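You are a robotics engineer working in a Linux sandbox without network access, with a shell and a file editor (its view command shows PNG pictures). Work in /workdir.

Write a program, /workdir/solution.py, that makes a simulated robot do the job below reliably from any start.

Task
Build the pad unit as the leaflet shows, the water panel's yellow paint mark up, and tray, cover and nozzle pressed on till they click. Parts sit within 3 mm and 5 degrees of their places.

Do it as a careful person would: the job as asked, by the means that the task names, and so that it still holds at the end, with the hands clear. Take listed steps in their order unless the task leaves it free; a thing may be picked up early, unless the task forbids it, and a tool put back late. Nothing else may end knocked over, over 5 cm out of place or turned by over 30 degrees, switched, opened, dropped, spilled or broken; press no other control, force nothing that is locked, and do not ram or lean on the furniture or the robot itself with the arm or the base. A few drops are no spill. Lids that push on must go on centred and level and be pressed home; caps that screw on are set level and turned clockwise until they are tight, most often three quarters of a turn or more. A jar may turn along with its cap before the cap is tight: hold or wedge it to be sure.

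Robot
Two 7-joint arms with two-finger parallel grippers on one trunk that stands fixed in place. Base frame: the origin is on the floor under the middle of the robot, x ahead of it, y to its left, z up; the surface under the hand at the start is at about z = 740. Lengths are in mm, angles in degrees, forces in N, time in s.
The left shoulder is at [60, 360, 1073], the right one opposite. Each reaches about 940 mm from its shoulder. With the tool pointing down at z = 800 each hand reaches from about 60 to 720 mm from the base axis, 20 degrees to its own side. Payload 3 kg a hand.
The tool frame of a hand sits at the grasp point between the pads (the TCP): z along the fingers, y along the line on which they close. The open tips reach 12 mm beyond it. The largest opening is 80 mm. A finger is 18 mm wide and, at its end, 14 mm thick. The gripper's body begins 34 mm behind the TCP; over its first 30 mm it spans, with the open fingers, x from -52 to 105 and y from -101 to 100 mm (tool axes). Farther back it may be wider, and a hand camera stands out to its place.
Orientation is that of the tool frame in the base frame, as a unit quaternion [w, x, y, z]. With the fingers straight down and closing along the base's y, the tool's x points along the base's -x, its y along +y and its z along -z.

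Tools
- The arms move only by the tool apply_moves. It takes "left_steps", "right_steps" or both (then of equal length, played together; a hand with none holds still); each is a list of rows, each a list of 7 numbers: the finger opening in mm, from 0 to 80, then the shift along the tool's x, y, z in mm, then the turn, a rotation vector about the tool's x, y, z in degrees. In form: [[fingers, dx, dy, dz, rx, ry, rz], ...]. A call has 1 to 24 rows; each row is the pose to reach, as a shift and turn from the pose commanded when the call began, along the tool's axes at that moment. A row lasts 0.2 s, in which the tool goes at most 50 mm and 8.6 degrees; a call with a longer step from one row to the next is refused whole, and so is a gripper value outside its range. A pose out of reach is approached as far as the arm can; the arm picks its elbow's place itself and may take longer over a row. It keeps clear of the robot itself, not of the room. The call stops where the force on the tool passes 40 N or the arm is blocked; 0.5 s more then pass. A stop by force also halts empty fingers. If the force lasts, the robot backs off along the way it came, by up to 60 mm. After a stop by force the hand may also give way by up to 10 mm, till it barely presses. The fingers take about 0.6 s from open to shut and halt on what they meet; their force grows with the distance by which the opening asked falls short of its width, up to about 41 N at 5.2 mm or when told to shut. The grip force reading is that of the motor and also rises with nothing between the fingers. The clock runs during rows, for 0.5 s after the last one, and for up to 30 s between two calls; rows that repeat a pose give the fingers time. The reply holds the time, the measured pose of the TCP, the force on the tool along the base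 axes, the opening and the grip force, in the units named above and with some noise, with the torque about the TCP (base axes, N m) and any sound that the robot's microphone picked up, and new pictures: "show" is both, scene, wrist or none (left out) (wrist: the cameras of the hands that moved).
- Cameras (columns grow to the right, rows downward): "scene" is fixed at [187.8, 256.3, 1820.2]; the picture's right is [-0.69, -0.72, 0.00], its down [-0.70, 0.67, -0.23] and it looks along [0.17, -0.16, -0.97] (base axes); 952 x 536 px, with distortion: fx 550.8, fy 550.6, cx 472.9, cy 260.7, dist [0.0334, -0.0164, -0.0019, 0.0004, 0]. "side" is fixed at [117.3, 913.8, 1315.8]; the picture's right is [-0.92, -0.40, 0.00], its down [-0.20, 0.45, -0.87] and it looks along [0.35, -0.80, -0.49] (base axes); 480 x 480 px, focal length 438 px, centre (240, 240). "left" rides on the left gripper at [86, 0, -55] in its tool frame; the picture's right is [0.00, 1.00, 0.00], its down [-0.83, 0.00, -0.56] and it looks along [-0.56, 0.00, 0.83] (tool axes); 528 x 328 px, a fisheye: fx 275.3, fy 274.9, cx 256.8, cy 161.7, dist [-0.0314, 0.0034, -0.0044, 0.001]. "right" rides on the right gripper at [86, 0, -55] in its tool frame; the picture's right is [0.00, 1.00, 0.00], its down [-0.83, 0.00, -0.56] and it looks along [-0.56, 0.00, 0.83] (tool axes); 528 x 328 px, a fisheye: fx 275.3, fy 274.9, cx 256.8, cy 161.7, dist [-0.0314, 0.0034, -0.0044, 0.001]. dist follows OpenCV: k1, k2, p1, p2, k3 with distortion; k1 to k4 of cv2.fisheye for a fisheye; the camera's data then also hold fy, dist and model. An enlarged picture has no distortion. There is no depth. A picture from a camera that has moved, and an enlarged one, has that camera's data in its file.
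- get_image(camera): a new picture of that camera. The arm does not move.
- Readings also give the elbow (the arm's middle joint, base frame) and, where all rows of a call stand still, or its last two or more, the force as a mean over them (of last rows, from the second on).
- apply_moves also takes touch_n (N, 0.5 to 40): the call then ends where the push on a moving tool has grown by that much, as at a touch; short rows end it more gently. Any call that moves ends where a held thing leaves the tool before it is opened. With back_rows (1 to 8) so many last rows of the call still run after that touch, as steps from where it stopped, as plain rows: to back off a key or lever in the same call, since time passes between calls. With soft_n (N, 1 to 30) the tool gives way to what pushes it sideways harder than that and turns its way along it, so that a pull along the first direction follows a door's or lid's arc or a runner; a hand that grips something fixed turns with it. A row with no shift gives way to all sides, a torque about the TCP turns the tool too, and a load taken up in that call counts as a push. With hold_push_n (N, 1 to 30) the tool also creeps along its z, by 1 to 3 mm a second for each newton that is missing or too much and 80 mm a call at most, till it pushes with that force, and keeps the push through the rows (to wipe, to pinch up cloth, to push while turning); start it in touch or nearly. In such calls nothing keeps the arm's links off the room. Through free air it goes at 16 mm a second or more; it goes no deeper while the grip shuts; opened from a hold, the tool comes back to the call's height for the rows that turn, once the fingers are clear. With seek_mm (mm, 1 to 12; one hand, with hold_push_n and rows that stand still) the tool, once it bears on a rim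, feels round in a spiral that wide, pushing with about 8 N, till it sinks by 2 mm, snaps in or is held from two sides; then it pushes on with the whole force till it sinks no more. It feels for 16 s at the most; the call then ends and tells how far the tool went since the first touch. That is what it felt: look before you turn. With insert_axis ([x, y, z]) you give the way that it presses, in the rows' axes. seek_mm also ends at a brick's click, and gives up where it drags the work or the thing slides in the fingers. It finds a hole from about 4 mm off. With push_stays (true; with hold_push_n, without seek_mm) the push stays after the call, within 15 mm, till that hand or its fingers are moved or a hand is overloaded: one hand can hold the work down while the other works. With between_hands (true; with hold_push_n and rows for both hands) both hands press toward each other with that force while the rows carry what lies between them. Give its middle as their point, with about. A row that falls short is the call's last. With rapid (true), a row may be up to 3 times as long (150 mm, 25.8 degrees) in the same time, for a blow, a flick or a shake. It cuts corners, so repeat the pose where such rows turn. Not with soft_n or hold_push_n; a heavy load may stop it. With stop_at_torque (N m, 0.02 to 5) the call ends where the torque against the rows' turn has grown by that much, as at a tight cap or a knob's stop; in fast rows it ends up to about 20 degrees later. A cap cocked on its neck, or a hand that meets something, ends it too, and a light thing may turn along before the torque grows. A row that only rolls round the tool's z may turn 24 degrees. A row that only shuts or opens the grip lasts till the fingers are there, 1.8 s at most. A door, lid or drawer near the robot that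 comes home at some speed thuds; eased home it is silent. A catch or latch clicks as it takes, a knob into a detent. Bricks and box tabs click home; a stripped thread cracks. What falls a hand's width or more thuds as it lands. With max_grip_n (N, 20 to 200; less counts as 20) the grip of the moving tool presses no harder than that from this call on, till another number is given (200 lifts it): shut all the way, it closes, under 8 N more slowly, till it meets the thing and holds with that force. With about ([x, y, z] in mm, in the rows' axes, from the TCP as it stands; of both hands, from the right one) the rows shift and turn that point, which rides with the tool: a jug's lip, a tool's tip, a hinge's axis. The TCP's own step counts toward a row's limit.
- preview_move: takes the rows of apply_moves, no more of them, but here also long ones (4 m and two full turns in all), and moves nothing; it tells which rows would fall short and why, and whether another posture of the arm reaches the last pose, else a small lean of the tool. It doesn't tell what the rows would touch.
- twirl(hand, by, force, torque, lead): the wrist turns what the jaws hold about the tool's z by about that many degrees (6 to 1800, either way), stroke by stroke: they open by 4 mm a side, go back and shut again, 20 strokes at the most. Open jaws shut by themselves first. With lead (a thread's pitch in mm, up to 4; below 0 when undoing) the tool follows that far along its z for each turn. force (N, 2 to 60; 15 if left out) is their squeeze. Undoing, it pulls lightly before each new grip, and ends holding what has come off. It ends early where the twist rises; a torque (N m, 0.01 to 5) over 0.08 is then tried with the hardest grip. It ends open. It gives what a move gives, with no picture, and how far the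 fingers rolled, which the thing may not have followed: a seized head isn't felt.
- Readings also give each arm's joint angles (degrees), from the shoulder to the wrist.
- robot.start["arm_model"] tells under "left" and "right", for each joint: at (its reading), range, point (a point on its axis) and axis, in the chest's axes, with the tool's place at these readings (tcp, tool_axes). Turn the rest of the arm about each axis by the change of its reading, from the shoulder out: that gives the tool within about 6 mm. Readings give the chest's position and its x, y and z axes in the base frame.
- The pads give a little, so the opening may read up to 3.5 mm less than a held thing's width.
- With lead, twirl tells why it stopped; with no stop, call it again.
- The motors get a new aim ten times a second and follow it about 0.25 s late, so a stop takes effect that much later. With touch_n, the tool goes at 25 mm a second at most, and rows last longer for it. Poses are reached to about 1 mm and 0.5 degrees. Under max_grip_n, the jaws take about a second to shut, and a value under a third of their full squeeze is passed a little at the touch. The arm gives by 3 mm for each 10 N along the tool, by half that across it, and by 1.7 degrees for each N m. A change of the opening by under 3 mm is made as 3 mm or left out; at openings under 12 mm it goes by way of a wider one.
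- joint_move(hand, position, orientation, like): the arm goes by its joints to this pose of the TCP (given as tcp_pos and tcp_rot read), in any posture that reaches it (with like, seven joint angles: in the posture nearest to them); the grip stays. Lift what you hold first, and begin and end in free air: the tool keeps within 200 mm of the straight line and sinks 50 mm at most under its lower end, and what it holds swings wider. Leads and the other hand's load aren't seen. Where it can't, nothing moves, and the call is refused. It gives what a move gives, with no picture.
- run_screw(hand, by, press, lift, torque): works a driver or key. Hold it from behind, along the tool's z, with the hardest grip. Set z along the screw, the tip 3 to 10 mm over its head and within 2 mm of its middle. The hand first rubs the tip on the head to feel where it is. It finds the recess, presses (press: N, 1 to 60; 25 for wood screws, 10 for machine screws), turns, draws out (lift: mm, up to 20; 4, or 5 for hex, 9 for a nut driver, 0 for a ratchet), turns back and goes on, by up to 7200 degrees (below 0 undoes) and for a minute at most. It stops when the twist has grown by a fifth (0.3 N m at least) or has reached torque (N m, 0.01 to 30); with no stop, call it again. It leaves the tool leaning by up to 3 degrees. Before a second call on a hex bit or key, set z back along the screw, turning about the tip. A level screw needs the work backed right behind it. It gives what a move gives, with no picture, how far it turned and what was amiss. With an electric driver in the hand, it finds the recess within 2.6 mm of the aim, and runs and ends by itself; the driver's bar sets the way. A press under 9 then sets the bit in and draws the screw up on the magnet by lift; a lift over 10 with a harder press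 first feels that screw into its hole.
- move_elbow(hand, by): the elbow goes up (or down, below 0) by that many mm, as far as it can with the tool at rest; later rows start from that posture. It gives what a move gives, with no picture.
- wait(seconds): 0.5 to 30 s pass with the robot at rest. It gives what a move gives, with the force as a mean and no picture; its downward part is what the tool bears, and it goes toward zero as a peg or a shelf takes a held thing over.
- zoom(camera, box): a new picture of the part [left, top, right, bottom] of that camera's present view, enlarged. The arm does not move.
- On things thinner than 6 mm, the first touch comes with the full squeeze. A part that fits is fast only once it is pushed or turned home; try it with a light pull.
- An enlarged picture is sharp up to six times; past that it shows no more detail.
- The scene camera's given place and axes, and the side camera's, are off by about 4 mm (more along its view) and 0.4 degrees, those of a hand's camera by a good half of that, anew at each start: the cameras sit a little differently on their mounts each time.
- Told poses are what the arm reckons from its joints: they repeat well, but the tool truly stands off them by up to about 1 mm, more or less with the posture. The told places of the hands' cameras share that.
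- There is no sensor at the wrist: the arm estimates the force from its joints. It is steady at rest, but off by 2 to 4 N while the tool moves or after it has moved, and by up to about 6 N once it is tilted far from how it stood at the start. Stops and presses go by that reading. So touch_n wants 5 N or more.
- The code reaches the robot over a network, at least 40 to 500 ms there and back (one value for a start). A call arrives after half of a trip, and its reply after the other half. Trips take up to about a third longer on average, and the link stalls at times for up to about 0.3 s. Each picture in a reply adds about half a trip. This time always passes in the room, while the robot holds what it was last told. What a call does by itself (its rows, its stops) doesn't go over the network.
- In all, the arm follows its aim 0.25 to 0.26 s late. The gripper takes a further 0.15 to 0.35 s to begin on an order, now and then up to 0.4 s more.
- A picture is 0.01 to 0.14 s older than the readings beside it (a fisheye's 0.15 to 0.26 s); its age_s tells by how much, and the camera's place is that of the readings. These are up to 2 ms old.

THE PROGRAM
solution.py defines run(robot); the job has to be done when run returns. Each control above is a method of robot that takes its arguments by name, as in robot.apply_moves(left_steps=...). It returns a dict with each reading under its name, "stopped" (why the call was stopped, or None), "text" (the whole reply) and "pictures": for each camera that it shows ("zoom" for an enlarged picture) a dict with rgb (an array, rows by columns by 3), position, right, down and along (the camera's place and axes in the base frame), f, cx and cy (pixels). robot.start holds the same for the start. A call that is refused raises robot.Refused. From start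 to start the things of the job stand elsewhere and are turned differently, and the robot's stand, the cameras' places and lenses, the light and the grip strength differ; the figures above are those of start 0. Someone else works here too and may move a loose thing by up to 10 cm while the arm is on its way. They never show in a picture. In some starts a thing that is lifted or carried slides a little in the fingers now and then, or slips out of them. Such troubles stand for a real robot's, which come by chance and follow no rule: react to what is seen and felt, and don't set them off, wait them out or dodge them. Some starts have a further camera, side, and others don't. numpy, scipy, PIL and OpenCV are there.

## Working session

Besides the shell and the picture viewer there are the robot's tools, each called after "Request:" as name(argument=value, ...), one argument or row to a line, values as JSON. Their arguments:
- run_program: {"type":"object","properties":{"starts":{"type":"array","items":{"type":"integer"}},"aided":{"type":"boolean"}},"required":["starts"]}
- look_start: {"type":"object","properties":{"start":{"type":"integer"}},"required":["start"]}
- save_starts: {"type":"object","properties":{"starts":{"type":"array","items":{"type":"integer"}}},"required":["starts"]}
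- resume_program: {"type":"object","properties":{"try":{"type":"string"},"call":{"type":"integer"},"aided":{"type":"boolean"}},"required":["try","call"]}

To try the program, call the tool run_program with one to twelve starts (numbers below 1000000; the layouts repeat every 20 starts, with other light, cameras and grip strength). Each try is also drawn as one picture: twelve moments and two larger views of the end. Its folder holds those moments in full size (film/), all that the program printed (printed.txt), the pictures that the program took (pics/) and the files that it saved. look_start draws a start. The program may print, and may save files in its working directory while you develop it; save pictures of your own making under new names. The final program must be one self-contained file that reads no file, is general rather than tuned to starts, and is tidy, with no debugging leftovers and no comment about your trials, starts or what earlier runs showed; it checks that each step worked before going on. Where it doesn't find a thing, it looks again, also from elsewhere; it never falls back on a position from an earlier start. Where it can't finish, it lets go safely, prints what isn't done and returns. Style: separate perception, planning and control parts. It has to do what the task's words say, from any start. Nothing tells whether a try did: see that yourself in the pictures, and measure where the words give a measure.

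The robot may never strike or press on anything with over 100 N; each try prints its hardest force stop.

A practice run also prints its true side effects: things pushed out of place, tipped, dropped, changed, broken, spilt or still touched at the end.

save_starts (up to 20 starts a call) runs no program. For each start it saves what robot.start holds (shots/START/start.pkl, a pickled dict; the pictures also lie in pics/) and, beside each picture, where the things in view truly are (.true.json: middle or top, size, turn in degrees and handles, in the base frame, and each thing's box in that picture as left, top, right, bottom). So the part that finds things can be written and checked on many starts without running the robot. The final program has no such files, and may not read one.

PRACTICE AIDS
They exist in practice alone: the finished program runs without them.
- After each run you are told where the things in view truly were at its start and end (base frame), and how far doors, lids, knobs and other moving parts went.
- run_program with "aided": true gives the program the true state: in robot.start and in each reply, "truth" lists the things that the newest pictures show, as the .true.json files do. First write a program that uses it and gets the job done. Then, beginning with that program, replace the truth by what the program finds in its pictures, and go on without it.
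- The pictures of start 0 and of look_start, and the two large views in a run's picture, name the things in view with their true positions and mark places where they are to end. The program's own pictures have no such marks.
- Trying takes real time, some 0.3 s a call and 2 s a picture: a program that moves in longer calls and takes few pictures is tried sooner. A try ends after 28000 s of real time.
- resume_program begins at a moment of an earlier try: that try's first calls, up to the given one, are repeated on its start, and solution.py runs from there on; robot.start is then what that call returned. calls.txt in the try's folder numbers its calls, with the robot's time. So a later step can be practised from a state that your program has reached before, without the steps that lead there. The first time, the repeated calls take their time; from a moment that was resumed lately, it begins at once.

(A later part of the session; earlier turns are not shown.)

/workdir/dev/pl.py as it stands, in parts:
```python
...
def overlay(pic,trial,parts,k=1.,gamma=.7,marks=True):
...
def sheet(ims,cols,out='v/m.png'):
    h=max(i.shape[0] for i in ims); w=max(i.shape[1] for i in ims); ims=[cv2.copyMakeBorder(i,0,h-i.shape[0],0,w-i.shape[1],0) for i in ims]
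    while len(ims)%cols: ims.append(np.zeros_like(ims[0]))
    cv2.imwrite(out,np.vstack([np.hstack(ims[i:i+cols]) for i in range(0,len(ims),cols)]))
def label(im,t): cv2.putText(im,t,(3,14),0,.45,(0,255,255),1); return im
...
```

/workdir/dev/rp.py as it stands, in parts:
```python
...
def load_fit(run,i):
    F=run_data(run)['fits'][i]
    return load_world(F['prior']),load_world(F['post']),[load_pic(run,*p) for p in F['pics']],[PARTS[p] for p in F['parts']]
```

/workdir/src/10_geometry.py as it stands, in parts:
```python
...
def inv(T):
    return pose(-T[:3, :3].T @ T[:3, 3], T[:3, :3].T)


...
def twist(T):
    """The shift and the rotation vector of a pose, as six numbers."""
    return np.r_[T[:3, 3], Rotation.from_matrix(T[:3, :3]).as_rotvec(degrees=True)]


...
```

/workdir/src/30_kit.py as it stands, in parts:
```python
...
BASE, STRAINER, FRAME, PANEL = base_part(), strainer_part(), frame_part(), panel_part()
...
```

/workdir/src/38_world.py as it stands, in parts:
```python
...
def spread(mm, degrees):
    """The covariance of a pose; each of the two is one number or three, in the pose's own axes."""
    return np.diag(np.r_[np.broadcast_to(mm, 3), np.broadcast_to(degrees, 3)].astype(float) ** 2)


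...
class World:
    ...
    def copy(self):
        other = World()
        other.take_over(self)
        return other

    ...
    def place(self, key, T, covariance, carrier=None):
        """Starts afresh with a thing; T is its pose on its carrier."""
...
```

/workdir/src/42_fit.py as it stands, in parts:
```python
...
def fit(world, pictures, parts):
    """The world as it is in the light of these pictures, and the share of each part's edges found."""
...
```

```bash
cd /workdir && export OMP_NUM_THREADS=1 && cat > /tmp/t2.py <<'E'
exec(open('/workdir/dev/rp.py').read())
W,T,pics,parts=load_fit('023_start20',61)
print(twist(inv(T[BASE])@T[FRAME]),twist(T[BASE]))
T=W.copy(); T.place(FRAME,FRAME.seat,spread((1,1,.01),(.02,.02,.2)),BASE)
T2,sup=fit(T,pics,parts); print(sup,twist(T2.local[FRAME]),twist(T2[BASE]))
ims=[label(overlay(p,T2,parts,1.1*528/max(p.size),.6),f'{p.camera} f{p.f:.0f}') for p in pics[:6]]
sheet(ims,3)
E
python /tmp/t2.py
```

```text
[ 0.65  1.12 39.96  0.2  -0.12 -0.07] [489.17  85.55 752.64   0.04   0.01   0.14]
{Part(name='frame', solids=<__main__.Solids object at 0x7f850ad5b0b0>, outline=Outline(body=<__main__.Solids object at 0x7f850ad5bbf0>, edges=[array([[[ 26.5 , 123.55,  -0.9 ],
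        [ 26.5 , 124.45,  -0.9 ],
        [ 26.5 , 125.35,  -0.9 ],
        [ 26.5 , 126.25,  -0.9 ],
        [ 26.5 , 127.15,  -0.9 ],
        [ 26.5 , 128.05,  -0.9 ],
        [ 26.5 , 128.95,  -0.9 ],
        [ 26.5 , 129.85,  -0.9 ],
        [ 26.5 , 130.75,  -0.9 ],
        [ 26.5 , 131.65,  -0.9 ],
        [ 26.5 , 132.55,  -0.9 ],
        [ 26.5 , 133.45,  -0.9 ]]]), array([[[18.4 , 99.23, -1.55],
        [18.4 , 97.98, -1.64],
        [18.4 , 96.72, -1.72],
        [18.4 , 95.47, -1.81],
        [18.4 , 94.22, -1.9 ],
        [18.4 , 92.96, -1.98],
        [18.4 , 91.71, -2.07],
        [18.4 , 90.45, -2.15],
        [18.4 , 89.2 , -2.24],
        [18.4 , 87.94, -2.33],
        [18.4 , 86.69, -2.41],
        [18.4 , 85.43, -2.5 ]],

       [[18.4 , 83.9 , -2.6 ],
        [18.4 , 82.65, -2.69],
        [18.4 , 81.39, -2.77],
        [18.4 , 80.14, -2.86],
        [18.4 , 78.88, -2.95],
        [18.4 , 77.63, -3.03],
        [18.4 , 76.37, -3.12],
        [18.4 , 75.12, -3.2 ],
        [18.4 , 73.86, -3.29],
        [18.4 , 72.61, -3.38],
        [18.4 , 71.35, -3.46],
        [18.4 , 70.1 , -3.55]],

       [[18.4 , 68.57, -3.65],
        [18.4 , 67.31, -3.74],
        [18.4 , 66.06, -3.82],
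        [18.4 , 64.8 , -3.91],
        [18.4 , 63.55, -4.  ],
        [18.4 , 62.29, -4.08],
        [18.4 , 61.04, -4.17],
        [18.4 , 59.78, -4.25],
        [18.4 , 58.53, -4.34],
        [18.4 , 57.28, -4.43],
        [18.4 , 56.02, -4.51],
        [18.4 , 54.77, -4.6 ]],

       [[18.4 , 53.23, -4.7 ],
        [18.4 , 51.98, -4.79],
        [18.4 , 50.72, -4.87],
        [18.4 , 49.47, -4.96],
        [18.4 , 48.22, -5.05],
        [18.4 , 46.96, -5.13],
        [18.4 , 45.71, -5.22],
        [18.4 , 44.45, -5.3 ],
        [18.4 , 43.2 , -5.39],
        [18.4 , 41.94, -5.48],
        [18.4 , 40.69, -5.56],
        [18.4 , 39.43, -5.65]],

       [[18.4 , 37.9 , -5.75],
        [18.4 , 36.65, -5.84],
        [18.4 , 35.39, -5.92],
        [18.4 , 34.14, -6.01],
        [18.4 , 32.88, -6.1 ],
        [18.4 , 31.63, -6.18],
        [18.4 , 30.37, -6.27],
        [18.4 , 29.12, -6.35],
        [18.4 , 27.86, -6.44],
        [18.4 , 26.61, -6.53],
        [18.4 , 25.35, -6.61],
        [18.4 , 24.1 , -6.7 ]],

       [[18.4 , 22.57, -6.8 ],
        [18.4 , 21.31, -6.89],
        [18.4 , 20.06, -6.97],
        [18.4 , 18.8 , -7.06],
        [18.4 , 17.55, -7.15],
        [18.4 , 16.29, -7.23],
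        [18.4 , 15.04, -7.32],
        [18.4 , 13.78, -7.4 ],
        [18.4 , 12.53, -7.49],
        [18.4 , 11.28, -7.58],
        [18.4 , 10.02, -7.66],
        [18.4 ,  8.77, -7.75]]]), array([[[-26.5 , 123.55,  -0.9 ],
        [-26.5 , 124.45,  -0.9 ],
        [-26.5 , 125.35,  -0.9 ],
        [-26.5 , 126.25,  -0.9 ],
        [-26.5 , 127.15,  -0.9 ],
        [-26.5 , 128.05,  -0.9 ],
        [-26.5 , 128.95,  -0.9 ],
        [-26.5 , 129.85,  -0.9 ],
        [-26.5 , 130.75,  -0.9 ],
        [-26.5 , 131.65,  -0.9 ],
        [-26.5 , 132.55,  -0.9 ],
        [-26.5 , 133.45,  -0.9 ]]]), array([[[-18.4 ,  99.23,  -1.55],
        [-18.4 ,  97.98,  -1.64],
        [-18.4 ,  96.72,  -1.72],
        [-18.4 ,  95.47,  -1.81],
        [-18.4 ,  94.22,  -1.9 ],
        [-18.4 ,  92.96,  -1.98],
        [-18.4 ,  91.71,  -2.07],
        [-18.4 ,  90.45,  -2.15],
        [-18.4 ,  89.2 ,  -2.24],
        [-18.4 ,  87.94,  -2.33],
        [-18.4 ,  86.69,  -2.41],
        [-18.4 ,  85.43,  -2.5 ]],

       [[-18.4 ,  83.9 ,  -2.6 ],
        [-18.4 ,  82.65,  -2.69],
        [-18.4 ,  81.39,  -2.77],
        [-18.4 ,  80.14,  -2.86],
        [-18.4 ,  78.88,  -2.95],
        [-18.4 ,  77.63,  -3.03],
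        [-18.4 ,  76.37,  -3.12],
        [-18.4 ,  75.12,  -3.2 ],
        [-18.4 ,  73.86,  -3.29],
        [-18.4 ,  72.61,  -3.38],
        [-18.4 ,  71.35,  -3.46],
        [-18.4 ,  70.1 ,  -3.55]],

       [[-18.4 ,  68.57,  -3.65],
        [-18.4 ,  67.31,  -3.74],
        [-18.4 ,  66.06,  -3.82],
        [-18.4 ,  64.8 ,  -3.91],
        [-18.4 ,  63.55,  -4.  ],
        [-18.4 ,  62.29,  -4.08],
        [-18.4 ,  61.04,  -4.17],
        [-18.4 ,  59.78,  -4.25],
        [-18.4 ,  58.53,  -4.34],
        [-18.4 ,  57.28,  -4.43],
        [-18.4 ,  56.02,  -4.51],
        [-18.4 ,  54.77,  -4.6 ]],

       [[-18.4 ,  53.23,  -4.7 ],
        [-18.4 ,  51.98,  -4.79],
        [-18.4 ,  50.72,  -4.87],
        [-18.4 ,  49.47,  -4.96],
        [-18.4 ,  48.22,  -5.05],
        [-18.4 ,  46.96,  -5.13],
        [-18.4 ,  45.71,  -5.22],
        [-18.4 ,  44.45,  -5.3 ],
        [-18.4 ,  43.2 ,  -5.39],
        [-18.4 ,  41.94,  -5.48],
        [-18.4 ,  40.69,  -5.56],
        [-18.4 ,  39.43,  -5.65]],

       [[-18.4 ,  37.9 ,  -5.75],
        [-18.4 ,  36.65,  -5.84],
        [-18.4 ,  35.39,  -5.92],
        [-18.4 ,  34.14,  -6.01],
        [-18.4 ,  32.88,  -6.1 ],
        [-18.4 ,  31.63,  -6.18],
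        [-18.4 ,  30.37,  -6.27],
        [-18.4 ,  29.12,  -6.35],
        [-18.4 ,  27.86,  -6.44],
        [-18.4 ,  26.61,  -6.53],
        [-18.4 ,  25.35,  -6.61],
        [-18.4 ,  24.1 ,  -6.7 ]],

       [[-18.4 ,  22.57,  -6.8 ],
        [-18.4 ,  21.31,  -6.89],
        [-18.4 ,  20.06,  -6.97],
        [-18.4 ,  18.8 ,  -7.06],
        [-18.4 ,  17.55,  -7.15],
        [-18.4 ,  16.29,  -7.23],
        [-18.4 ,  15.04,  -7.32],
        [-18.4 ,  13.78,  -7.4 ],
        [-18.4 ,  12.53,  -7.49],
        [-18.4 ,  11.28,  -7.58],
        [-18.4 ,  10.02,  -7.66],
        [-18.4 ,   8.77,  -7.75]]]), array([[[  26.5 , -123.55,   -0.9 ],
        [  26.5 , -124.45,   -0.9 ],
        [  26.5 , -125.35,   -0.9 ],
        [  26.5 , -126.25,   -0.9 ],
        [  26.5 , -127.15,   -0.9 ],
        [  26.5 , -128.05,   -0.9 ],
        [  26.5 , -128.95,   -0.9 ],
        [  26.5 , -129.85,   -0.9 ],
        [  26.5 , -130.75,   -0.9 ],
        [  26.5 , -131.65,   -0.9 ],
        [  26.5 , -132.55,   -0.9 ],
        [  26.5 , -133.45,   -0.9 ]]]), array([[[ 18.4 , -99.23,  -1.55],
        [ 18.4 , -97.98,  -1.64],
        [ 18.4 , -96.72,  -1.72],
        [ 18.4 , -95.47,  -1.81],
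        [ 18.4 , -94.22,  -1.9 ],
        [ 18.4 , -92.96,  -1.98],
        [ 18.4 , -91.71,  -2.07],
        [ 18.4 , -90.45,  -2.15],
        [ 18.4 , -89.2 ,  -2.24],
        [ 18.4 , -87.94,  -2.33],
        [ 18.4 , -86.69,  -2.41],
        [ 18.4 , -85.43,  -2.5 ]],

       [[ 18.4 , -83.9 ,  -2.6 ],
        [ 18.4 , -82.65,  -2.69],
        [ 18.4 , -81.39,  -2.77],
        [ 18.4 , -80.14,  -2.86],
        [ 18.4 , -78.88,  -2.95],
        [ 18.4 , -77.63,  -3.03],
        [ 18.4 , -76.37,  -3.12],
        [ 18.4 , -75.12,  -3.2 ],
        [ 18.4 , -73.86,  -3.29],
        [ 18.4 , -72.61,  -3.38],
        [ 18.4 , -71.35,  -3.46],
        [ 18.4 , -70.1 ,  -3.55]],

       [[ 18.4 , -68.57,  -3.65],
        [ 18.4 , -67.31,  -3.74],
        [ 18.4 , -66.06,  -3.82],
        [ 18.4 , -64.8 ,  -3.91],
        [ 18.4 , -63.55,  -4.  ],
        [ 18.4 , -62.29,  -4.08],
        [ 18.4 , -61.04,  -4.17],
        [ 18.4 , -59.78,  -4.25],
        [ 18.4 , -58.53,  -4.34],
        [ 18.4 , -57.28,  -4.43],
        [ 18.4 , -56.02,  -4.51],
        [ 18.4 , -54.77,  -4.6 ]],

       [[ 18.4 , -53.23,  -4.7 ],
        [ 18.4 , -51.98,  -4.79],
        [ 18.4 , -50.72,  -4.87],
        [ 18.4 , -49.47,  -4.96],
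        [ 18.4 , -48.22,  -5.05],
        [ 18.4 , -46.96,  -5.13],
        [ 18.4 , -45.71,  -5.22],
        [ 18.4 , -44.45,  -5.3 ],
        [ 18.4 , -43.2 ,  -5.39],
        [ 18.4 , -41.94,  -5.48],
        [ 18.4 , -40.69,  -5.56],
        [ 18.4 , -39.43,  -5.65]],

       [[ 18.4 , -37.9 ,  -5.75],
        [ 18.4 , -36.65,  -5.84],
        [ 18.4 , -35.39,  -5.92],
        [ 18.4 , -34.14,  -6.01],
        [ 18.4 , -32.88,  -6.1 ],
        [ 18.4 , -31.63,  -6.18],
        [ 18.4 , -30.37,  -6.27],
        [ 18.4 , -29.12,  -6.35],
        [ 18.4 , -27.86,  -6.44],
        [ 18.4 , -26.61,  -6.53],
        [ 18.4 , -25.35,  -6.61],
        [ 18.4 , -24.1 ,  -6.7 ]],

       [[ 18.4 , -22.57,  -6.8 ],
        [ 18.4 , -21.31,  -6.89],
        [ 18.4 , -20.06,  -6.97],
        [ 18.4 , -18.8 ,  -7.06],
        [ 18.4 , -17.55,  -7.15],
        [ 18.4 , -16.29,  -7.23],
        [ 18.4 , -15.04,  -7.32],
        [ 18.4 , -13.78,  -7.4 ],
        [ 18.4 , -12.53,  -7.49],
        [ 18.4 , -11.28,  -7.58],
        [ 18.4 , -10.02,  -7.66],
        [ 18.4 ,  -8.77,  -7.75]]]), array([[[ -26.5 , -123.55,   -0.9 ],
        [ -26.5 , -124.45,   -0.9 ],
        [ -26.5 , -125.35,   -0.9 ],
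        [ -26.5 , -126.25,   -0.9 ],
        [ -26.5 , -127.15,   -0.9 ],
        [ -26.5 , -128.05,   -0.9 ],
        [ -26.5 , -128.95,   -0.9 ],
        [ -26.5 , -129.85,   -0.9 ],
        [ -26.5 , -130.75,   -0.9 ],
        [ -26.5 , -131.65,   -0.9 ],
        [ -26.5 , -132.55,   -0.9 ],
        [ -26.5 , -133.45,   -0.9 ]]]), array([[[-18.4 , -99.23,  -1.55],
        [-18.4 , -97.98,  -1.64],
        [-18.4 , -96.72,  -1.72],
        [-18.4 , -95.47,  -1.81],
        [-18.4 , -94.22,  -1.9 ],
        [-18.4 , -92.96,  -1.98],
        [-18.4 , -91.71,  -2.07],
        [-18.4 , -90.45,  -2.15],
        [-18.4 , -89.2 ,  -2.24],
        [-18.4 , -87.94,  -2.33],
        [-18.4 , -86.69,  -2.41],
        [-18.4 , -85.43,  -2.5 ]],

       [[-18.4 , -83.9 ,  -2.6 ],
        [-18.4 , -82.65,  -2.69],
        [-18.4 , -81.39,  -2.77],
        [-18.4 , -80.14,  -2.86],
        [-18.4 , -78.88,  -2.95],
        [-18.4 , -77.63,  -3.03],
        [-18.4 , -76.37,  -3.12],
        [-18.4 , -75.12,  -3.2 ],
        [-18.4 , -73.86,  -3.29],
        [-18.4 , -72.61,  -3.38],
        [-18.4 , -71.35,  -3.46],
        [-18.4 , -70.1 ,  -3.55]],

       [[-18.4 , -68.57,  -3.65],
        [-18.4 , -67.31,  -3.74],
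        [-18.4 , -66.06,  -3.82],
        [-18.4 , -64.8 ,  -3.91],
        [-18.4 , -63.55,  -4.  ],
        [-18.4 , -62.29,  -4.08],
        [-18.4 , -61.04,  -4.17],
        [-18.4 , -59.78,  -4.25],
        [-18.4 , -58.53,  -4.34],
        [-18.4 , -57.28,  -4.43],
        [-18.4 , -56.02,  -4.51],
        [-18.4 , -54.77,  -4.6 ]],

       [[-18.4 , -53.23,  -4.7 ],
        [-18.4 , -51.98,  -4.79],
        [-18.4 , -50.72,  -4.87],
        [-18.4 , -49.47,  -4.96],
        [-18.4 , -48.22,  -5.05],
        [-18.4 , -46.96,  -5.13],
        [-18.4 , -45.71,  -5.22],
        [-18.4 , -44.45,  -5.3 ],
        [-18.4 , -43.2 ,  -5.39],
        [-18.4 , -41.94,  -5.48],
        [-18.4 , -40.69,  -5.56],
        [-18.4 , -39.43,  -5.65]],

       [[-18.4 , -37.9 ,  -5.75],
        [-18.4 , -36.65,  -5.84],
        [-18.4 , -35.39,  -5.92],
        [-18.4 , -34.14,  -6.01],
        [-18.4 , -32.88,  -6.1 ],
        [-18.4 , -31.63,  -6.18],
        [-18.4 , -30.37,  -6.27],
        [-18.4 , -29.12,  -6.35],
        [-18.4 , -27.86,  -6.44],
        [-18.4 , -26.61,  -6.53],
        [-18.4 , -25.35,  -6.61],
        [-18.4 , -24.1 ,  -6.7 ]],

       [[-18.4 , -22.57,  -6.8 ],
        [-18.4 , -21.31,  -6.89],
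        [-18.4 , -20.06,  -6.97],
        [-18.4 , -18.8 ,  -7.06],
        [-18.4 , -17.55,  -7.15],
        [-18.4 , -16.29,  -7.23],
        [-18.4 , -15.04,  -7.32],
        [-18.4 , -13.78,  -7.4 ],
        [-18.4 , -12.53,  -7.49],
        [-18.4 , -11.28,  -7.58],
        [-18.4 , -10.02,  -7.66],
        [-18.4 ,  -8.77,  -7.75]]]), array([[[-21.27,  38.4 ,  16.7 ],
        [-20.07,  38.4 ,  16.7 ],
        [-18.87,  38.4 ,  16.7 ],
        [-17.67,  38.4 ,  16.7 ],
        [-16.47,  38.4 ,  16.7 ],
        [-15.27,  38.4 ,  16.7 ],
        [-14.07,  38.4 ,  16.7 ],
        [-12.87,  38.4 ,  16.7 ],
        [-11.67,  38.4 ,  16.7 ],
        [-10.47,  38.4 ,  16.7 ],
        [ -9.27,  38.4 ,  16.7 ],
        [ -8.07,  38.4 ,  16.7 ]],

       [[ -6.6 ,  38.4 ,  16.7 ],
        [ -5.4 ,  38.4 ,  16.7 ],
        [ -4.2 ,  38.4 ,  16.7 ],
        [ -3.  ,  38.4 ,  16.7 ],
        [ -1.8 ,  38.4 ,  16.7 ],
        [ -0.6 ,  38.4 ,  16.7 ],
        [  0.6 ,  38.4 ,  16.7 ],
        [  1.8 ,  38.4 ,  16.7 ],
        [  3.  ,  38.4 ,  16.7 ],
        [  4.2 ,  38.4 ,  16.7 ],
        [  5.4 ,  38.4 ,  16.7 ],
        [  6.6 ,  38.4 ,  16.7 ]],

       [[  8.07,  38.4 ,  16.7 ],
        [  9.27,  38.4 ,  16.7 ],
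        [ 10.47,  38.4 ,  16.7 ],
        [ 11.67,  38.4 ,  16.7 ],
        [ 12.87,  38.4 ,  16.7 ],
        [ 14.07,  38.4 ,  16.7 ],
        [ 15.27,  38.4 ,  16.7 ],
        [ 16.47,  38.4 ,  16.7 ],
        [ 17.67,  38.4 ,  16.7 ],
        [ 18.87,  38.4 ,  16.7 ],
        [ 20.07,  38.4 ,  16.7 ],
        [ 21.27,  38.4 ,  16.7 ]]]), array([[[-21.27,  41.2 ,  16.7 ],
        [-20.07,  41.2 ,  16.7 ],
        [-18.87,  41.2 ,  16.7 ],
        [-17.67,  41.2 ,  16.7 ],
        [-16.47,  41.2 ,  16.7 ],
        [-15.27,  41.2 ,  16.7 ],
        [-14.07,  41.2 ,  16.7 ],
        [-12.87,  41.2 ,  16.7 ],
        [-11.67,  41.2 ,  16.7 ],
        [-10.47,  41.2 ,  16.7 ],
        [ -9.27,  41.2 ,  16.7 ],
        [ -8.07,  41.2 ,  16.7 ]],

       [[ -6.6 ,  41.2 ,  16.7 ],
        [ -5.4 ,  41.2 ,  16.7 ],
        [ -4.2 ,  41.2 ,  16.7 ],
        [ -3.  ,  41.2 ,  16.7 ],
        [ -1.8 ,  41.2 ,  16.7 ],
        [ -0.6 ,  41.2 ,  16.7 ],
        [  0.6 ,  41.2 ,  16.7 ],
        [  1.8 ,  41.2 ,  16.7 ],
        [  3.  ,  41.2 ,  16.7 ],
        [  4.2 ,  41.2 ,  16.7 ],
        [  5.4 ,  41.2 ,  16.7 ],
        [  6.6 ,  41.2 ,  16.7 ]],

       [[  8.07,  41.2 ,  16.7 ],
        [  9.27,  41.2 ,  16.7 ],
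        [ 10.47,  41.2 ,  16.7 ],
        [ 11.67,  41.2 ,  16.7 ],
        [ 12.87,  41.2 ,  16.7 ],
        [ 14.07,  41.2 ,  16.7 ],
        [ 15.27,  41.2 ,  16.7 ],
        [ 16.47,  41.2 ,  16.7 ],
        [ 17.67,  41.2 ,  16.7 ],
        [ 18.87,  41.2 ,  16.7 ],
        [ 20.07,  41.2 ,  16.7 ],
        [ 21.27,  41.2 ,  16.7 ]]]), array([[[-21.27,  93.3 ,  16.7 ],
        [-20.07,  93.3 ,  16.7 ],
        [-18.87,  93.3 ,  16.7 ],
        [-17.67,  93.3 ,  16.7 ],
        [-16.47,  93.3 ,  16.7 ],
        [-15.27,  93.3 ,  16.7 ],
        [-14.07,  93.3 ,  16.7 ],
        [-12.87,  93.3 ,  16.7 ],
        [-11.67,  93.3 ,  16.7 ],
        [-10.47,  93.3 ,  16.7 ],
        [ -9.27,  93.3 ,  16.7 ],
        [ -8.07,  93.3 ,  16.7 ]],

       [[ -6.6 ,  93.3 ,  16.7 ],
        [ -5.4 ,  93.3 ,  16.7 ],
        [ -4.2 ,  93.3 ,  16.7 ],
        [ -3.  ,  93.3 ,  16.7 ],
        [ -1.8 ,  93.3 ,  16.7 ],
        [ -0.6 ,  93.3 ,  16.7 ],
        [  0.6 ,  93.3 ,  16.7 ],
        [  1.8 ,  93.3 ,  16.7 ],
        [  3.  ,  93.3 ,  16.7 ],
        [  4.2 ,  93.3 ,  16.7 ],
        [  5.4 ,  93.3 ,  16.7 ],
        [  6.6 ,  93.3 ,  16.7 ]],

       [[  8.07,  93.3 ,  16.7 ],
        [  9.27,  93.3 ,  16.7 ],
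        [ 10.47,  93.3 ,  16.7 ],
        [ 11.67,  93.3 ,  16.7 ],
        [ 12.87,  93.3 ,  16.7 ],
< truncated lines 455-4772 >
... -159.8 ,   35.  ],
        [ -33.51, -159.8 ,   35.  ],
        [ -32.27, -159.8 ,   35.  ],
        [ -31.02, -159.8 ,   35.  ],
        [ -29.78, -159.8 ,   35.  ],
        [ -28.53, -159.8 ,   35.  ],
        [ -27.29, -159.8 ,   35.  ],
        [ -26.05, -159.8 ,   35.  ],
        [ -24.8 , -159.8 ,   35.  ],
        [ -23.56, -159.8 ,   35.  ]],

       [[ -22.04, -159.8 ,   35.  ],
        [ -20.8 , -159.8 ,   35.  ],
        [ -19.55, -159.8 ,   35.  ],
        [ -18.31, -159.8 ,   35.  ],
        [ -17.07, -159.8 ,   35.  ],
        [ -15.82, -159.8 ,   35.  ],
        [ -14.58, -159.8 ,   35.  ],
        [ -13.33, -159.8 ,   35.  ],
        [ -12.09, -159.8 ,   35.  ],
        [ -10.85, -159.8 ,   35.  ],
        [  -9.6 , -159.8 ,   35.  ],
        [  -8.36, -159.8 ,   35.  ]],

       [[  -6.84, -159.8 ,   35.  ],
        [  -5.6 , -159.8 ,   35.  ],
        [  -4.35, -159.8 ,   35.  ],
        [  -3.11, -159.8 ,   35.  ],
        [  -1.87, -159.8 ,   35.  ],
        [  -0.62, -159.8 ,   35.  ],
        [   0.62, -159.8 ,   35.  ],
        [   1.87, -159.8 ,   35.  ],
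        [   3.11, -159.8 ,   35.  ],
        [   4.35, -159.8 ,   35.  ],
        [   5.6 , -159.8 ,   35.  ],
        [   6.84, -159.8 ,   35.  ]],

       [[   8.36, -159.8 ,   35.  ],
        [   9.6 , -159.8 ,   35.  ],
        [  10.85, -159.8 ,   35.  ],
        [  12.09, -159.8 ,   35.  ],
        [  13.33, -159.8 ,   35.  ],
        [  14.58, -159.8 ,   35.  ],
        [  15.82, -159.8 ,   35.  ],
        [  17.07, -159.8 ,   35.  ],
        [  18.31, -159.8 ,   35.  ],
        [  19.55, -159.8 ,   35.  ],
        [  20.8 , -159.8 ,   35.  ],
        [  22.04, -159.8 ,   35.  ]],

       [[  23.56, -159.8 ,   35.  ],
        [  24.8 , -159.8 ,   35.  ],
        [  26.05, -159.8 ,   35.  ],
        [  27.29, -159.8 ,   35.  ],
        [  28.53, -159.8 ,   35.  ],
        [  29.78, -159.8 ,   35.  ],
        [  31.02, -159.8 ,   35.  ],
        [  32.27, -159.8 ,   35.  ],
        [  33.51, -159.8 ,   35.  ],
        [  34.75, -159.8 ,   35.  ],
        [  36.  , -159.8 ,   35.  ],
        [  37.24, -159.8 ,   35.  ]]]), array([[[ 23.69,   0.74,  15.  ],
        [ 23.62,   1.96,  15.  ],
        [ 23.49,   3.17,  15.  ],
        [ 23.29,   4.37,  15.  ],
        [ 23.04,   5.57,  15.  ],
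        [ 22.72,   6.74,  15.  ],
        [ 22.34,   7.9 ,  15.  ],
        [ 21.91,   9.04,  15.  ],
        [ 21.42,  10.15,  15.  ],
        [ 20.87,  11.24,  15.  ],
        [ 20.26,  12.3 ,  15.  ],
        [ 19.6 ,  13.32,  15.  ]],

       [[ 18.73,  14.53,  15.  ],
        [ 17.96,  15.47,  15.  ],
        [ 17.14,  16.37,  15.  ],
        [ 16.27,  17.23,  15.  ],
        [ 15.37,  18.04,  15.  ],
        [ 14.42,  18.81,  15.  ],
        [ 13.43,  19.53,  15.  ],
        [ 12.41,  20.19,  15.  ],
        [ 11.36,  20.8 ,  15.  ],
        [ 10.27,  21.36,  15.  ],
        [  9.16,  21.86,  15.  ],
        [  8.03,  22.3 ,  15.  ]],

       [[  6.61,  22.76,  15.  ],
        [  5.43,  23.07,  15.  ],
        [  4.24,  23.32,  15.  ],
        [  3.04,  23.5 ,  15.  ],
        [  1.83,  23.63,  15.  ],
        [  0.61,  23.69,  15.  ],
        [ -0.61,  23.69,  15.  ],
        [ -1.83,  23.63,  15.  ],
        [ -3.04,  23.5 ,  15.  ],
        [ -4.24,  23.32,  15.  ],
        [ -5.43,  23.07,  15.  ],
        [ -6.61,  22.76,  15.  ]],

       [[ -8.03,  22.3 ,  15.  ],
        [ -9.16,  21.86,  15.  ],
        [-10.27,  21.36,  15.  ],
        [-11.36,  20.8 ,  15.  ],
        [-12.41,  20.19,  15.  ],
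        [-13.43,  19.53,  15.  ],
        [-14.42,  18.81,  15.  ],
        [-15.37,  18.04,  15.  ],
        [-16.27,  17.23,  15.  ],
        [-17.14,  16.37,  15.  ],
        [-17.96,  15.47,  15.  ],
        [-18.73,  14.53,  15.  ]],

       [[-19.6 ,  13.32,  15.  ],
        [-20.26,  12.3 ,  15.  ],
        [-20.87,  11.24,  15.  ],
        [-21.42,  10.15,  15.  ],
        [-21.91,   9.04,  15.  ],
        [-22.34,   7.9 ,  15.  ],
        [-22.72,   6.74,  15.  ],
        [-23.04,   5.57,  15.  ],
        [-23.29,   4.37,  15.  ],
        [-23.49,   3.17,  15.  ],
        [-23.62,   1.96,  15.  ],
        [-23.69,   0.74,  15.  ]],

       [[-23.69,  -0.74,  15.  ],
        [-23.62,  -1.96,  15.  ],
        [-23.49,  -3.17,  15.  ],
        [-23.29,  -4.37,  15.  ],
        [-23.04,  -5.57,  15.  ],
        [-22.72,  -6.74,  15.  ],
        [-22.34,  -7.9 ,  15.  ],
        [-21.91,  -9.04,  15.  ],
        [-21.42, -10.15,  15.  ],
        [-20.87, -11.24,  15.  ],
        [-20.26, -12.3 ,  15.  ],
        [-19.6 , -13.32,  15.  ]],

       [[-18.73, -14.53,  15.  ],
        [-17.96, -15.47,  15.  ],
        [-17.14, -16.37,  15.  ],
        [-16.27, -17.23,  15.  ],
        [-15.37, -18.04,  15.  ],
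        [-14.42, -18.81,  15.  ],
        [-13.43, -19.53,  15.  ],
        [-12.41, -20.19,  15.  ],
        [-11.36, -20.8 ,  15.  ],
        [-10.27, -21.36,  15.  ],
        [ -9.16, -21.86,  15.  ],
        [ -8.03, -22.3 ,  15.  ]],

       [[ -6.61, -22.76,  15.  ],
        [ -5.43, -23.07,  15.  ],
        [ -4.24, -23.32,  15.  ],
        [ -3.04, -23.5 ,  15.  ],
        [ -1.83, -23.63,  15.  ],
        [ -0.61, -23.69,  15.  ],
        [  0.61, -23.69,  15.  ],
        [  1.83, -23.63,  15.  ],
        [  3.04, -23.5 ,  15.  ],
        [  4.24, -23.32,  15.  ],
        [  5.43, -23.07,  15.  ],
        [  6.61, -22.76,  15.  ]],

       [[  8.03, -22.3 ,  15.  ],
        [  9.16, -21.86,  15.  ],
        [ 10.27, -21.36,  15.  ],
        [ 11.36, -20.8 ,  15.  ],
        [ 12.41, -20.19,  15.  ],
        [ 13.43, -19.53,  15.  ],
        [ 14.42, -18.81,  15.  ],
        [ 15.37, -18.04,  15.  ],
        [ 16.27, -17.23,  15.  ],
        [ 17.14, -16.37,  15.  ],
        [ 17.96, -15.47,  15.  ],
        [ 18.73, -14.53,  15.  ]],

       [[ 19.6 , -13.32,  15.  ],
        [ 20.26, -12.3 ,  15.  ],
        [ 20.87, -11.24,  15.  ],
        [ 21.42, -10.15,  15.  ],
        [ 21.91,  -9.04,  15.  ],
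        [ 22.34,  -7.9 ,  15.  ],
        [ 22.72,  -6.74,  15.  ],
        [ 23.04,  -5.57,  15.  ],
        [ 23.29,  -4.37,  15.  ],
        [ 23.49,  -3.17,  15.  ],
        [ 23.62,  -1.96,  15.  ],
        [ 23.69,  -0.74,  15.  ]]]), array([[[ 19.69,   0.62,  13.8 ],
        [ 19.63,   1.63,  13.8 ],
        [ 19.52,   2.64,  13.8 ],
        [ 19.36,   3.64,  13.8 ],
        [ 19.15,   4.63,  13.8 ],
        [ 18.89,   5.6 ,  13.8 ],
        [ 18.57,   6.57,  13.8 ],
        [ 18.21,   7.51,  13.8 ],
        [ 17.8 ,   8.44,  13.8 ],
        [ 17.34,   9.34,  13.8 ],
        [ 16.84,  10.22,  13.8 ],
        [ 16.29,  11.07,  13.8 ]],

       [[ 15.57,  12.07,  13.8 ],
        [ 14.93,  12.86,  13.8 ],
        [ 14.24,  13.61,  13.8 ],
        [ 13.53,  14.32,  13.8 ],
        [ 12.77,  15.  ,  13.8 ],
        [ 11.99,  15.63,  13.8 ],
        [ 11.17,  16.23,  13.8 ],
        [ 10.32,  16.78,  13.8 ],
        [  9.44,  17.29,  13.8 ],
        [  8.54,  17.75,  13.8 ],
        [  7.62,  18.17,  13.8 ],
        [  6.67,  18.54,  13.8 ]],

       [[  5.5 ,  18.92,  13.8 ],
        [  4.52,  19.18,  13.8 ],
        [  3.53,  19.38,  13.8 ],
        [  2.52,  19.54,  13.8 ],
        [  1.52,  19.64,  13.8 ],
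        [  0.51,  19.69,  13.8 ],
        [ -0.51,  19.69,  13.8 ],
        [ -1.52,  19.64,  13.8 ],
        [ -2.52,  19.54,  13.8 ],
        [ -3.53,  19.38,  13.8 ],
        [ -4.52,  19.18,  13.8 ],
        [ -5.5 ,  18.92,  13.8 ]],

       [[ -6.67,  18.54,  13.8 ],
        [ -7.62,  18.17,  13.8 ],
        [ -8.54,  17.75,  13.8 ],
        [ -9.44,  17.29,  13.8 ],
        [-10.32,  16.78,  13.8 ],
        [-11.17,  16.23,  13.8 ],
        [-11.99,  15.63,  13.8 ],
        [-12.77,  15.  ,  13.8 ],
        [-13.53,  14.32,  13.8 ],
        [-14.24,  13.61,  13.8 ],
        [-14.93,  12.86,  13.8 ],
        [-15.57,  12.07,  13.8 ]],

       [[-16.29,  11.07,  13.8 ],
        [-16.84,  10.22,  13.8 ],
        [-17.34,   9.34,  13.8 ],
        [-17.8 ,   8.44,  13.8 ],
        [-18.21,   7.51,  13.8 ],
        [-18.57,   6.57,  13.8 ],
        [-18.89,   5.6 ,  13.8 ],
        [-19.15,   4.63,  13.8 ],
        [-19.36,   3.64,  13.8 ],
        [-19.52,   2.64,  13.8 ],
        [-19.63,   1.63,  13.8 ],
        [-19.69,   0.62,  13.8 ]],

       [[-19.69,  -0.62,  13.8 ],
        [-19.63,  -1.63,  13.8 ],
        [-19.52,  -2.64,  13.8 ],
        [-19.36,  -3.64,  13.8 ],
        [-19.15,  -4.63,  13.8 ],
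        [-18.89,  -5.6 ,  13.8 ],
        [-18.57,  -6.57,  13.8 ],
        [-18.21,  -7.51,  13.8 ],
        [-17.8 ,  -8.44,  13.8 ],
        [-17.34,  -9.34,  13.8 ],
        [-16.84, -10.22,  13.8 ],
        [-16.29, -11.07,  13.8 ]],

       [[-15.57, -12.07,  13.8 ],
        [-14.93, -12.86,  13.8 ],
        [-14.24, -13.61,  13.8 ],
        [-13.53, -14.32,  13.8 ],
        [-12.77, -15.  ,  13.8 ],
        [-11.99, -15.63,  13.8 ],
        [-11.17, -16.23,  13.8 ],
        [-10.32, -16.78,  13.8 ],
        [ -9.44, -17.29,  13.8 ],
        [ -8.54, -17.75,  13.8 ],
        [ -7.62, -18.17,  13.8 ],
        [ -6.67, -18.54,  13.8 ]],

       [[ -5.5 , -18.92,  13.8 ],
        [ -4.52, -19.18,  13.8 ],
        [ -3.53, -19.38,  13.8 ],
        [ -2.52, -19.54,  13.8 ],
        [ -1.52, -19.64,  13.8 ],
        [ -0.51, -19.69,  13.8 ],
        [  0.51, -19.69,  13.8 ],
        [  1.52, -19.64,  13.8 ],
        [  2.52, -19.54,  13.8 ],
        [  3.53, -19.38,  13.8 ],
        [  4.52, -19.18,  13.8 ],
        [  5.5 , -18.92,  13.8 ]],

       [[  6.67, -18.54,  13.8 ],
        [  7.62, -18.17,  13.8 ],
        [  8.54, -17.75,  13.8 ],
        [  9.44, -17.29,  13.8 ],
        [ 10.32, -16.78,  13.8 ],
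        [ 11.17, -16.23,  13.8 ],
        [ 11.99, -15.63,  13.8 ],
        [ 12.77, -15.  ,  13.8 ],
        [ 13.53, -14.32,  13.8 ],
        [ 14.24, -13.61,  13.8 ],
        [ 14.93, -12.86,  13.8 ],
        [ 15.57, -12.07,  13.8 ]],

       [[ 16.29, -11.07,  13.8 ],
        [ 16.84, -10.22,  13.8 ],
        [ 17.34,  -9.34,  13.8 ],
        [ 17.8 ,  -8.44,  13.8 ],
        [ 18.21,  -7.51,  13.8 ],
        [ 18.57,  -6.57,  13.8 ],
        [ 18.89,  -5.6 ,  13.8 ],
        [ 19.15,  -4.63,  13.8 ],
        [ 19.36,  -3.64,  13.8 ],
        [ 19.52,  -2.64,  13.8 ],
        [ 19.63,  -1.63,  13.8 ],
        [ 19.69,  -0.62,  13.8 ]]]), array([[[ 10.79,   0.34,   6.  ],
        [ 10.76,   0.89,   6.  ],
        [ 10.7 ,   1.45,   6.  ],
        [ 10.61,   1.99,   6.  ],
        [ 10.5 ,   2.54,   6.  ],
        [ 10.35,   3.07,   6.  ],
        [ 10.18,   3.6 ,   6.  ],
        [  9.98,   4.12,   6.  ],
        [  9.76,   4.63,   6.  ],
        [  9.51,   5.12,   6.  ],
        [  9.23,   5.6 ,   6.  ],
        [  8.93,   6.07,   6.  ]],

       [[  8.53,   6.62,   6.  ],
        [  8.18,   7.05,   6.  ],
        [  7.81,   7.46,   6.  ],
        [  7.42,   7.85,   6.  ],
        [  7.  ,   8.22,   6.  ],
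        [  6.57,   8.57,   6.  ],
        [  6.12,   8.9 ,   6.  ],
        [  5.66,   9.2 ,   6.  ],
        [  5.18,   9.48,   6.  ],
        [  4.68,   9.73,   6.  ],
        [  4.18,   9.96,   6.  ],
        [  3.66,  10.16,   6.  ]],

       [[  3.01,  10.37,   6.  ],
        [  2.48,  10.51,   6.  ],
        [  1.93,  10.63,   6.  ],
        [  1.38,  10.71,   6.  ],
        [  0.83,  10.77,   6.  ],
        [  0.28,  10.8 ,   6.  ],
        [ -0.28,  10.8 ,   6.  ],
        [ -0.83,  10.77,   6.  ],
        [ -1.38,  10.71,   6.  ],
        [ -1.93,  10.63,   6.  ],
        [ -2.48,  10.51,   6.  ],
        [ -3.01,  10.37,   6.  ]],

       [[ -3.66,  10.16,   6.  ],
        [ -4.18,   9.96,   6.  ],
        [ -4.68,   9.73,   6.  ],
        [ -5.18,   9.48,   6.  ],
        [ -5.66,   9.2 ,   6.  ],
        [ -6.12,   8.9 ,   6.  ],
        [ -6.57,   8.57,   6.  ],
        [ -7.  ,   8.22,   6.  ],
        [ -7.42,   7.85,   6.  ],
        [ -7.81,   7.46,   6.  ],
        [ -8.18,   7.05,   6.  ],
        [ -8.53,   6.62,   6.  ]],

       [[ -8.93,   6.07,   6.  ],
        [ -9.23,   5.6 ,   6.  ],
        [ -9.51,   5.12,   6.  ],
        [ -9.76,   4.63,   6.  ],
        [ -9.98,   4.12,   6.  ],
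        [-10.18,   3.6 ,   6.  ],
        [-10.35,   3.07,   6.  ],
        [-10.5 ,   2.54,   6.  ],
        [-10.61,   1.99,   6.  ],
        [-10.7 ,   1.45,   6.  ],
        [-10.76,   0.89,   6.  ],
        [-10.79,   0.34,   6.  ]],

       [[-10.79,  -0.34,   6.  ],
        [-10.76,  -0.89,   6.  ],
        [-10.7 ,  -1.45,   6.  ],
        [-10.61,  -1.99,   6.  ],
        [-10.5 ,  -2.54,   6.  ],
        [-10.35,  -3.07,   6.  ],
        [-10.18,  -3.6 ,   6.  ],
        [ -9.98,  -4.12,   6.  ],
        [ -9.76,  -4.63,   6.  ],
        [ -9.51,  -5.12,   6.  ],
        [ -9.23,  -5.6 ,   6.  ],
        [ -8.93,  -6.07,   6.  ]],

       [[ -8.53,  -6.62,   6.  ],
        [ -8.18,  -7.05,   6.  ],
        [ -7.81,  -7.46,   6.  ],
        [ -7.42,  -7.85,   6.  ],
        [ -7.  ,  -8.22,   6.  ],
        [ -6.57,  -8.57,   6.  ],
        [ -6.12,  -8.9 ,   6.  ],
        [ -5.66,  -9.2 ,   6.  ],
        [ -5.18,  -9.48,   6.  ],
        [ -4.68,  -9.73,   6.  ],
        [ -4.18,  -9.96,   6.  ],
        [ -3.66, -10.16,   6.  ]],

       [[ -3.01, -10.37,   6.  ],
        [ -2.48, -10.51,   6.  ],
        [ -1.93, -10.63,   6.  ],
        [ -1.38, -10.71,   6.  ],
        [ -0.83, -10.77,   6.  ],
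        [ -0.28, -10.8 ,   6.  ],
        [  0.28, -10.8 ,   6.  ],
        [  0.83, -10.77,   6.  ],
        [  1.38, -10.71,   6.  ],
        [  1.93, -10.63,   6.  ],
        [  2.48, -10.51,   6.  ],
        [  3.01, -10.37,   6.  ]],

       [[  3.66, -10.16,   6.  ],
        [  4.18,  -9.96,   6.  ],
        [  4.68,  -9.73,   6.  ],
        [  5.18,  -9.48,   6.  ],
        [  5.66,  -9.2 ,   6.  ],
        [  6.12,  -8.9 ,   6.  ],
        [  6.57,  -8.57,   6.  ],
        [  7.  ,  -8.22,   6.  ],
        [  7.42,  -7.85,   6.  ],
        [  7.81,  -7.46,   6.  ],
        [  8.18,  -7.05,   6.  ],
        [  8.53,  -6.62,   6.  ]],

       [[  8.93,  -6.07,   6.  ],
        [  9.23,  -5.6 ,   6.  ],
        [  9.51,  -5.12,   6.  ],
        [  9.76,  -4.63,   6.  ],
        [  9.98,  -4.12,   6.  ],
        [ 10.18,  -3.6 ,   6.  ],
        [ 10.35,  -3.07,   6.  ],
        [ 10.5 ,  -2.54,   6.  ],
        [ 10.61,  -1.99,   6.  ],
        [ 10.7 ,  -1.45,   6.  ],
        [ 10.76,  -0.89,   6.  ],
        [ 10.79,  -0.34,   6.  ]]])], bars=(), colour=None, tone=0, ragged=False, token=(), reversible=False), rests=(array([[1., 0., 0., 0.],
       [0., 1., 0., 0.],
       [0., 0., 1., 0.],
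       [0., 0., 0., 1.]]),), seat=array([[1., 0., 0., 0.],
       [0., 1., 0., 0.],
       [0., 0., 1., 0.],
       [0., 0., 0., 1.]]), turns=(0, 180), foot=(0, 0, 0), depth=0.0, play=(0.2, 0.2), clicks=False, grasps=(), spare_grasps=(), second_grasps=(), pushes=()): np.float64(0.62523673332967)} [ 0.26  0.02 46.    0.01  0.   -0.06] [489.23  85.21 752.67   0.04   0.03   0.03]
```

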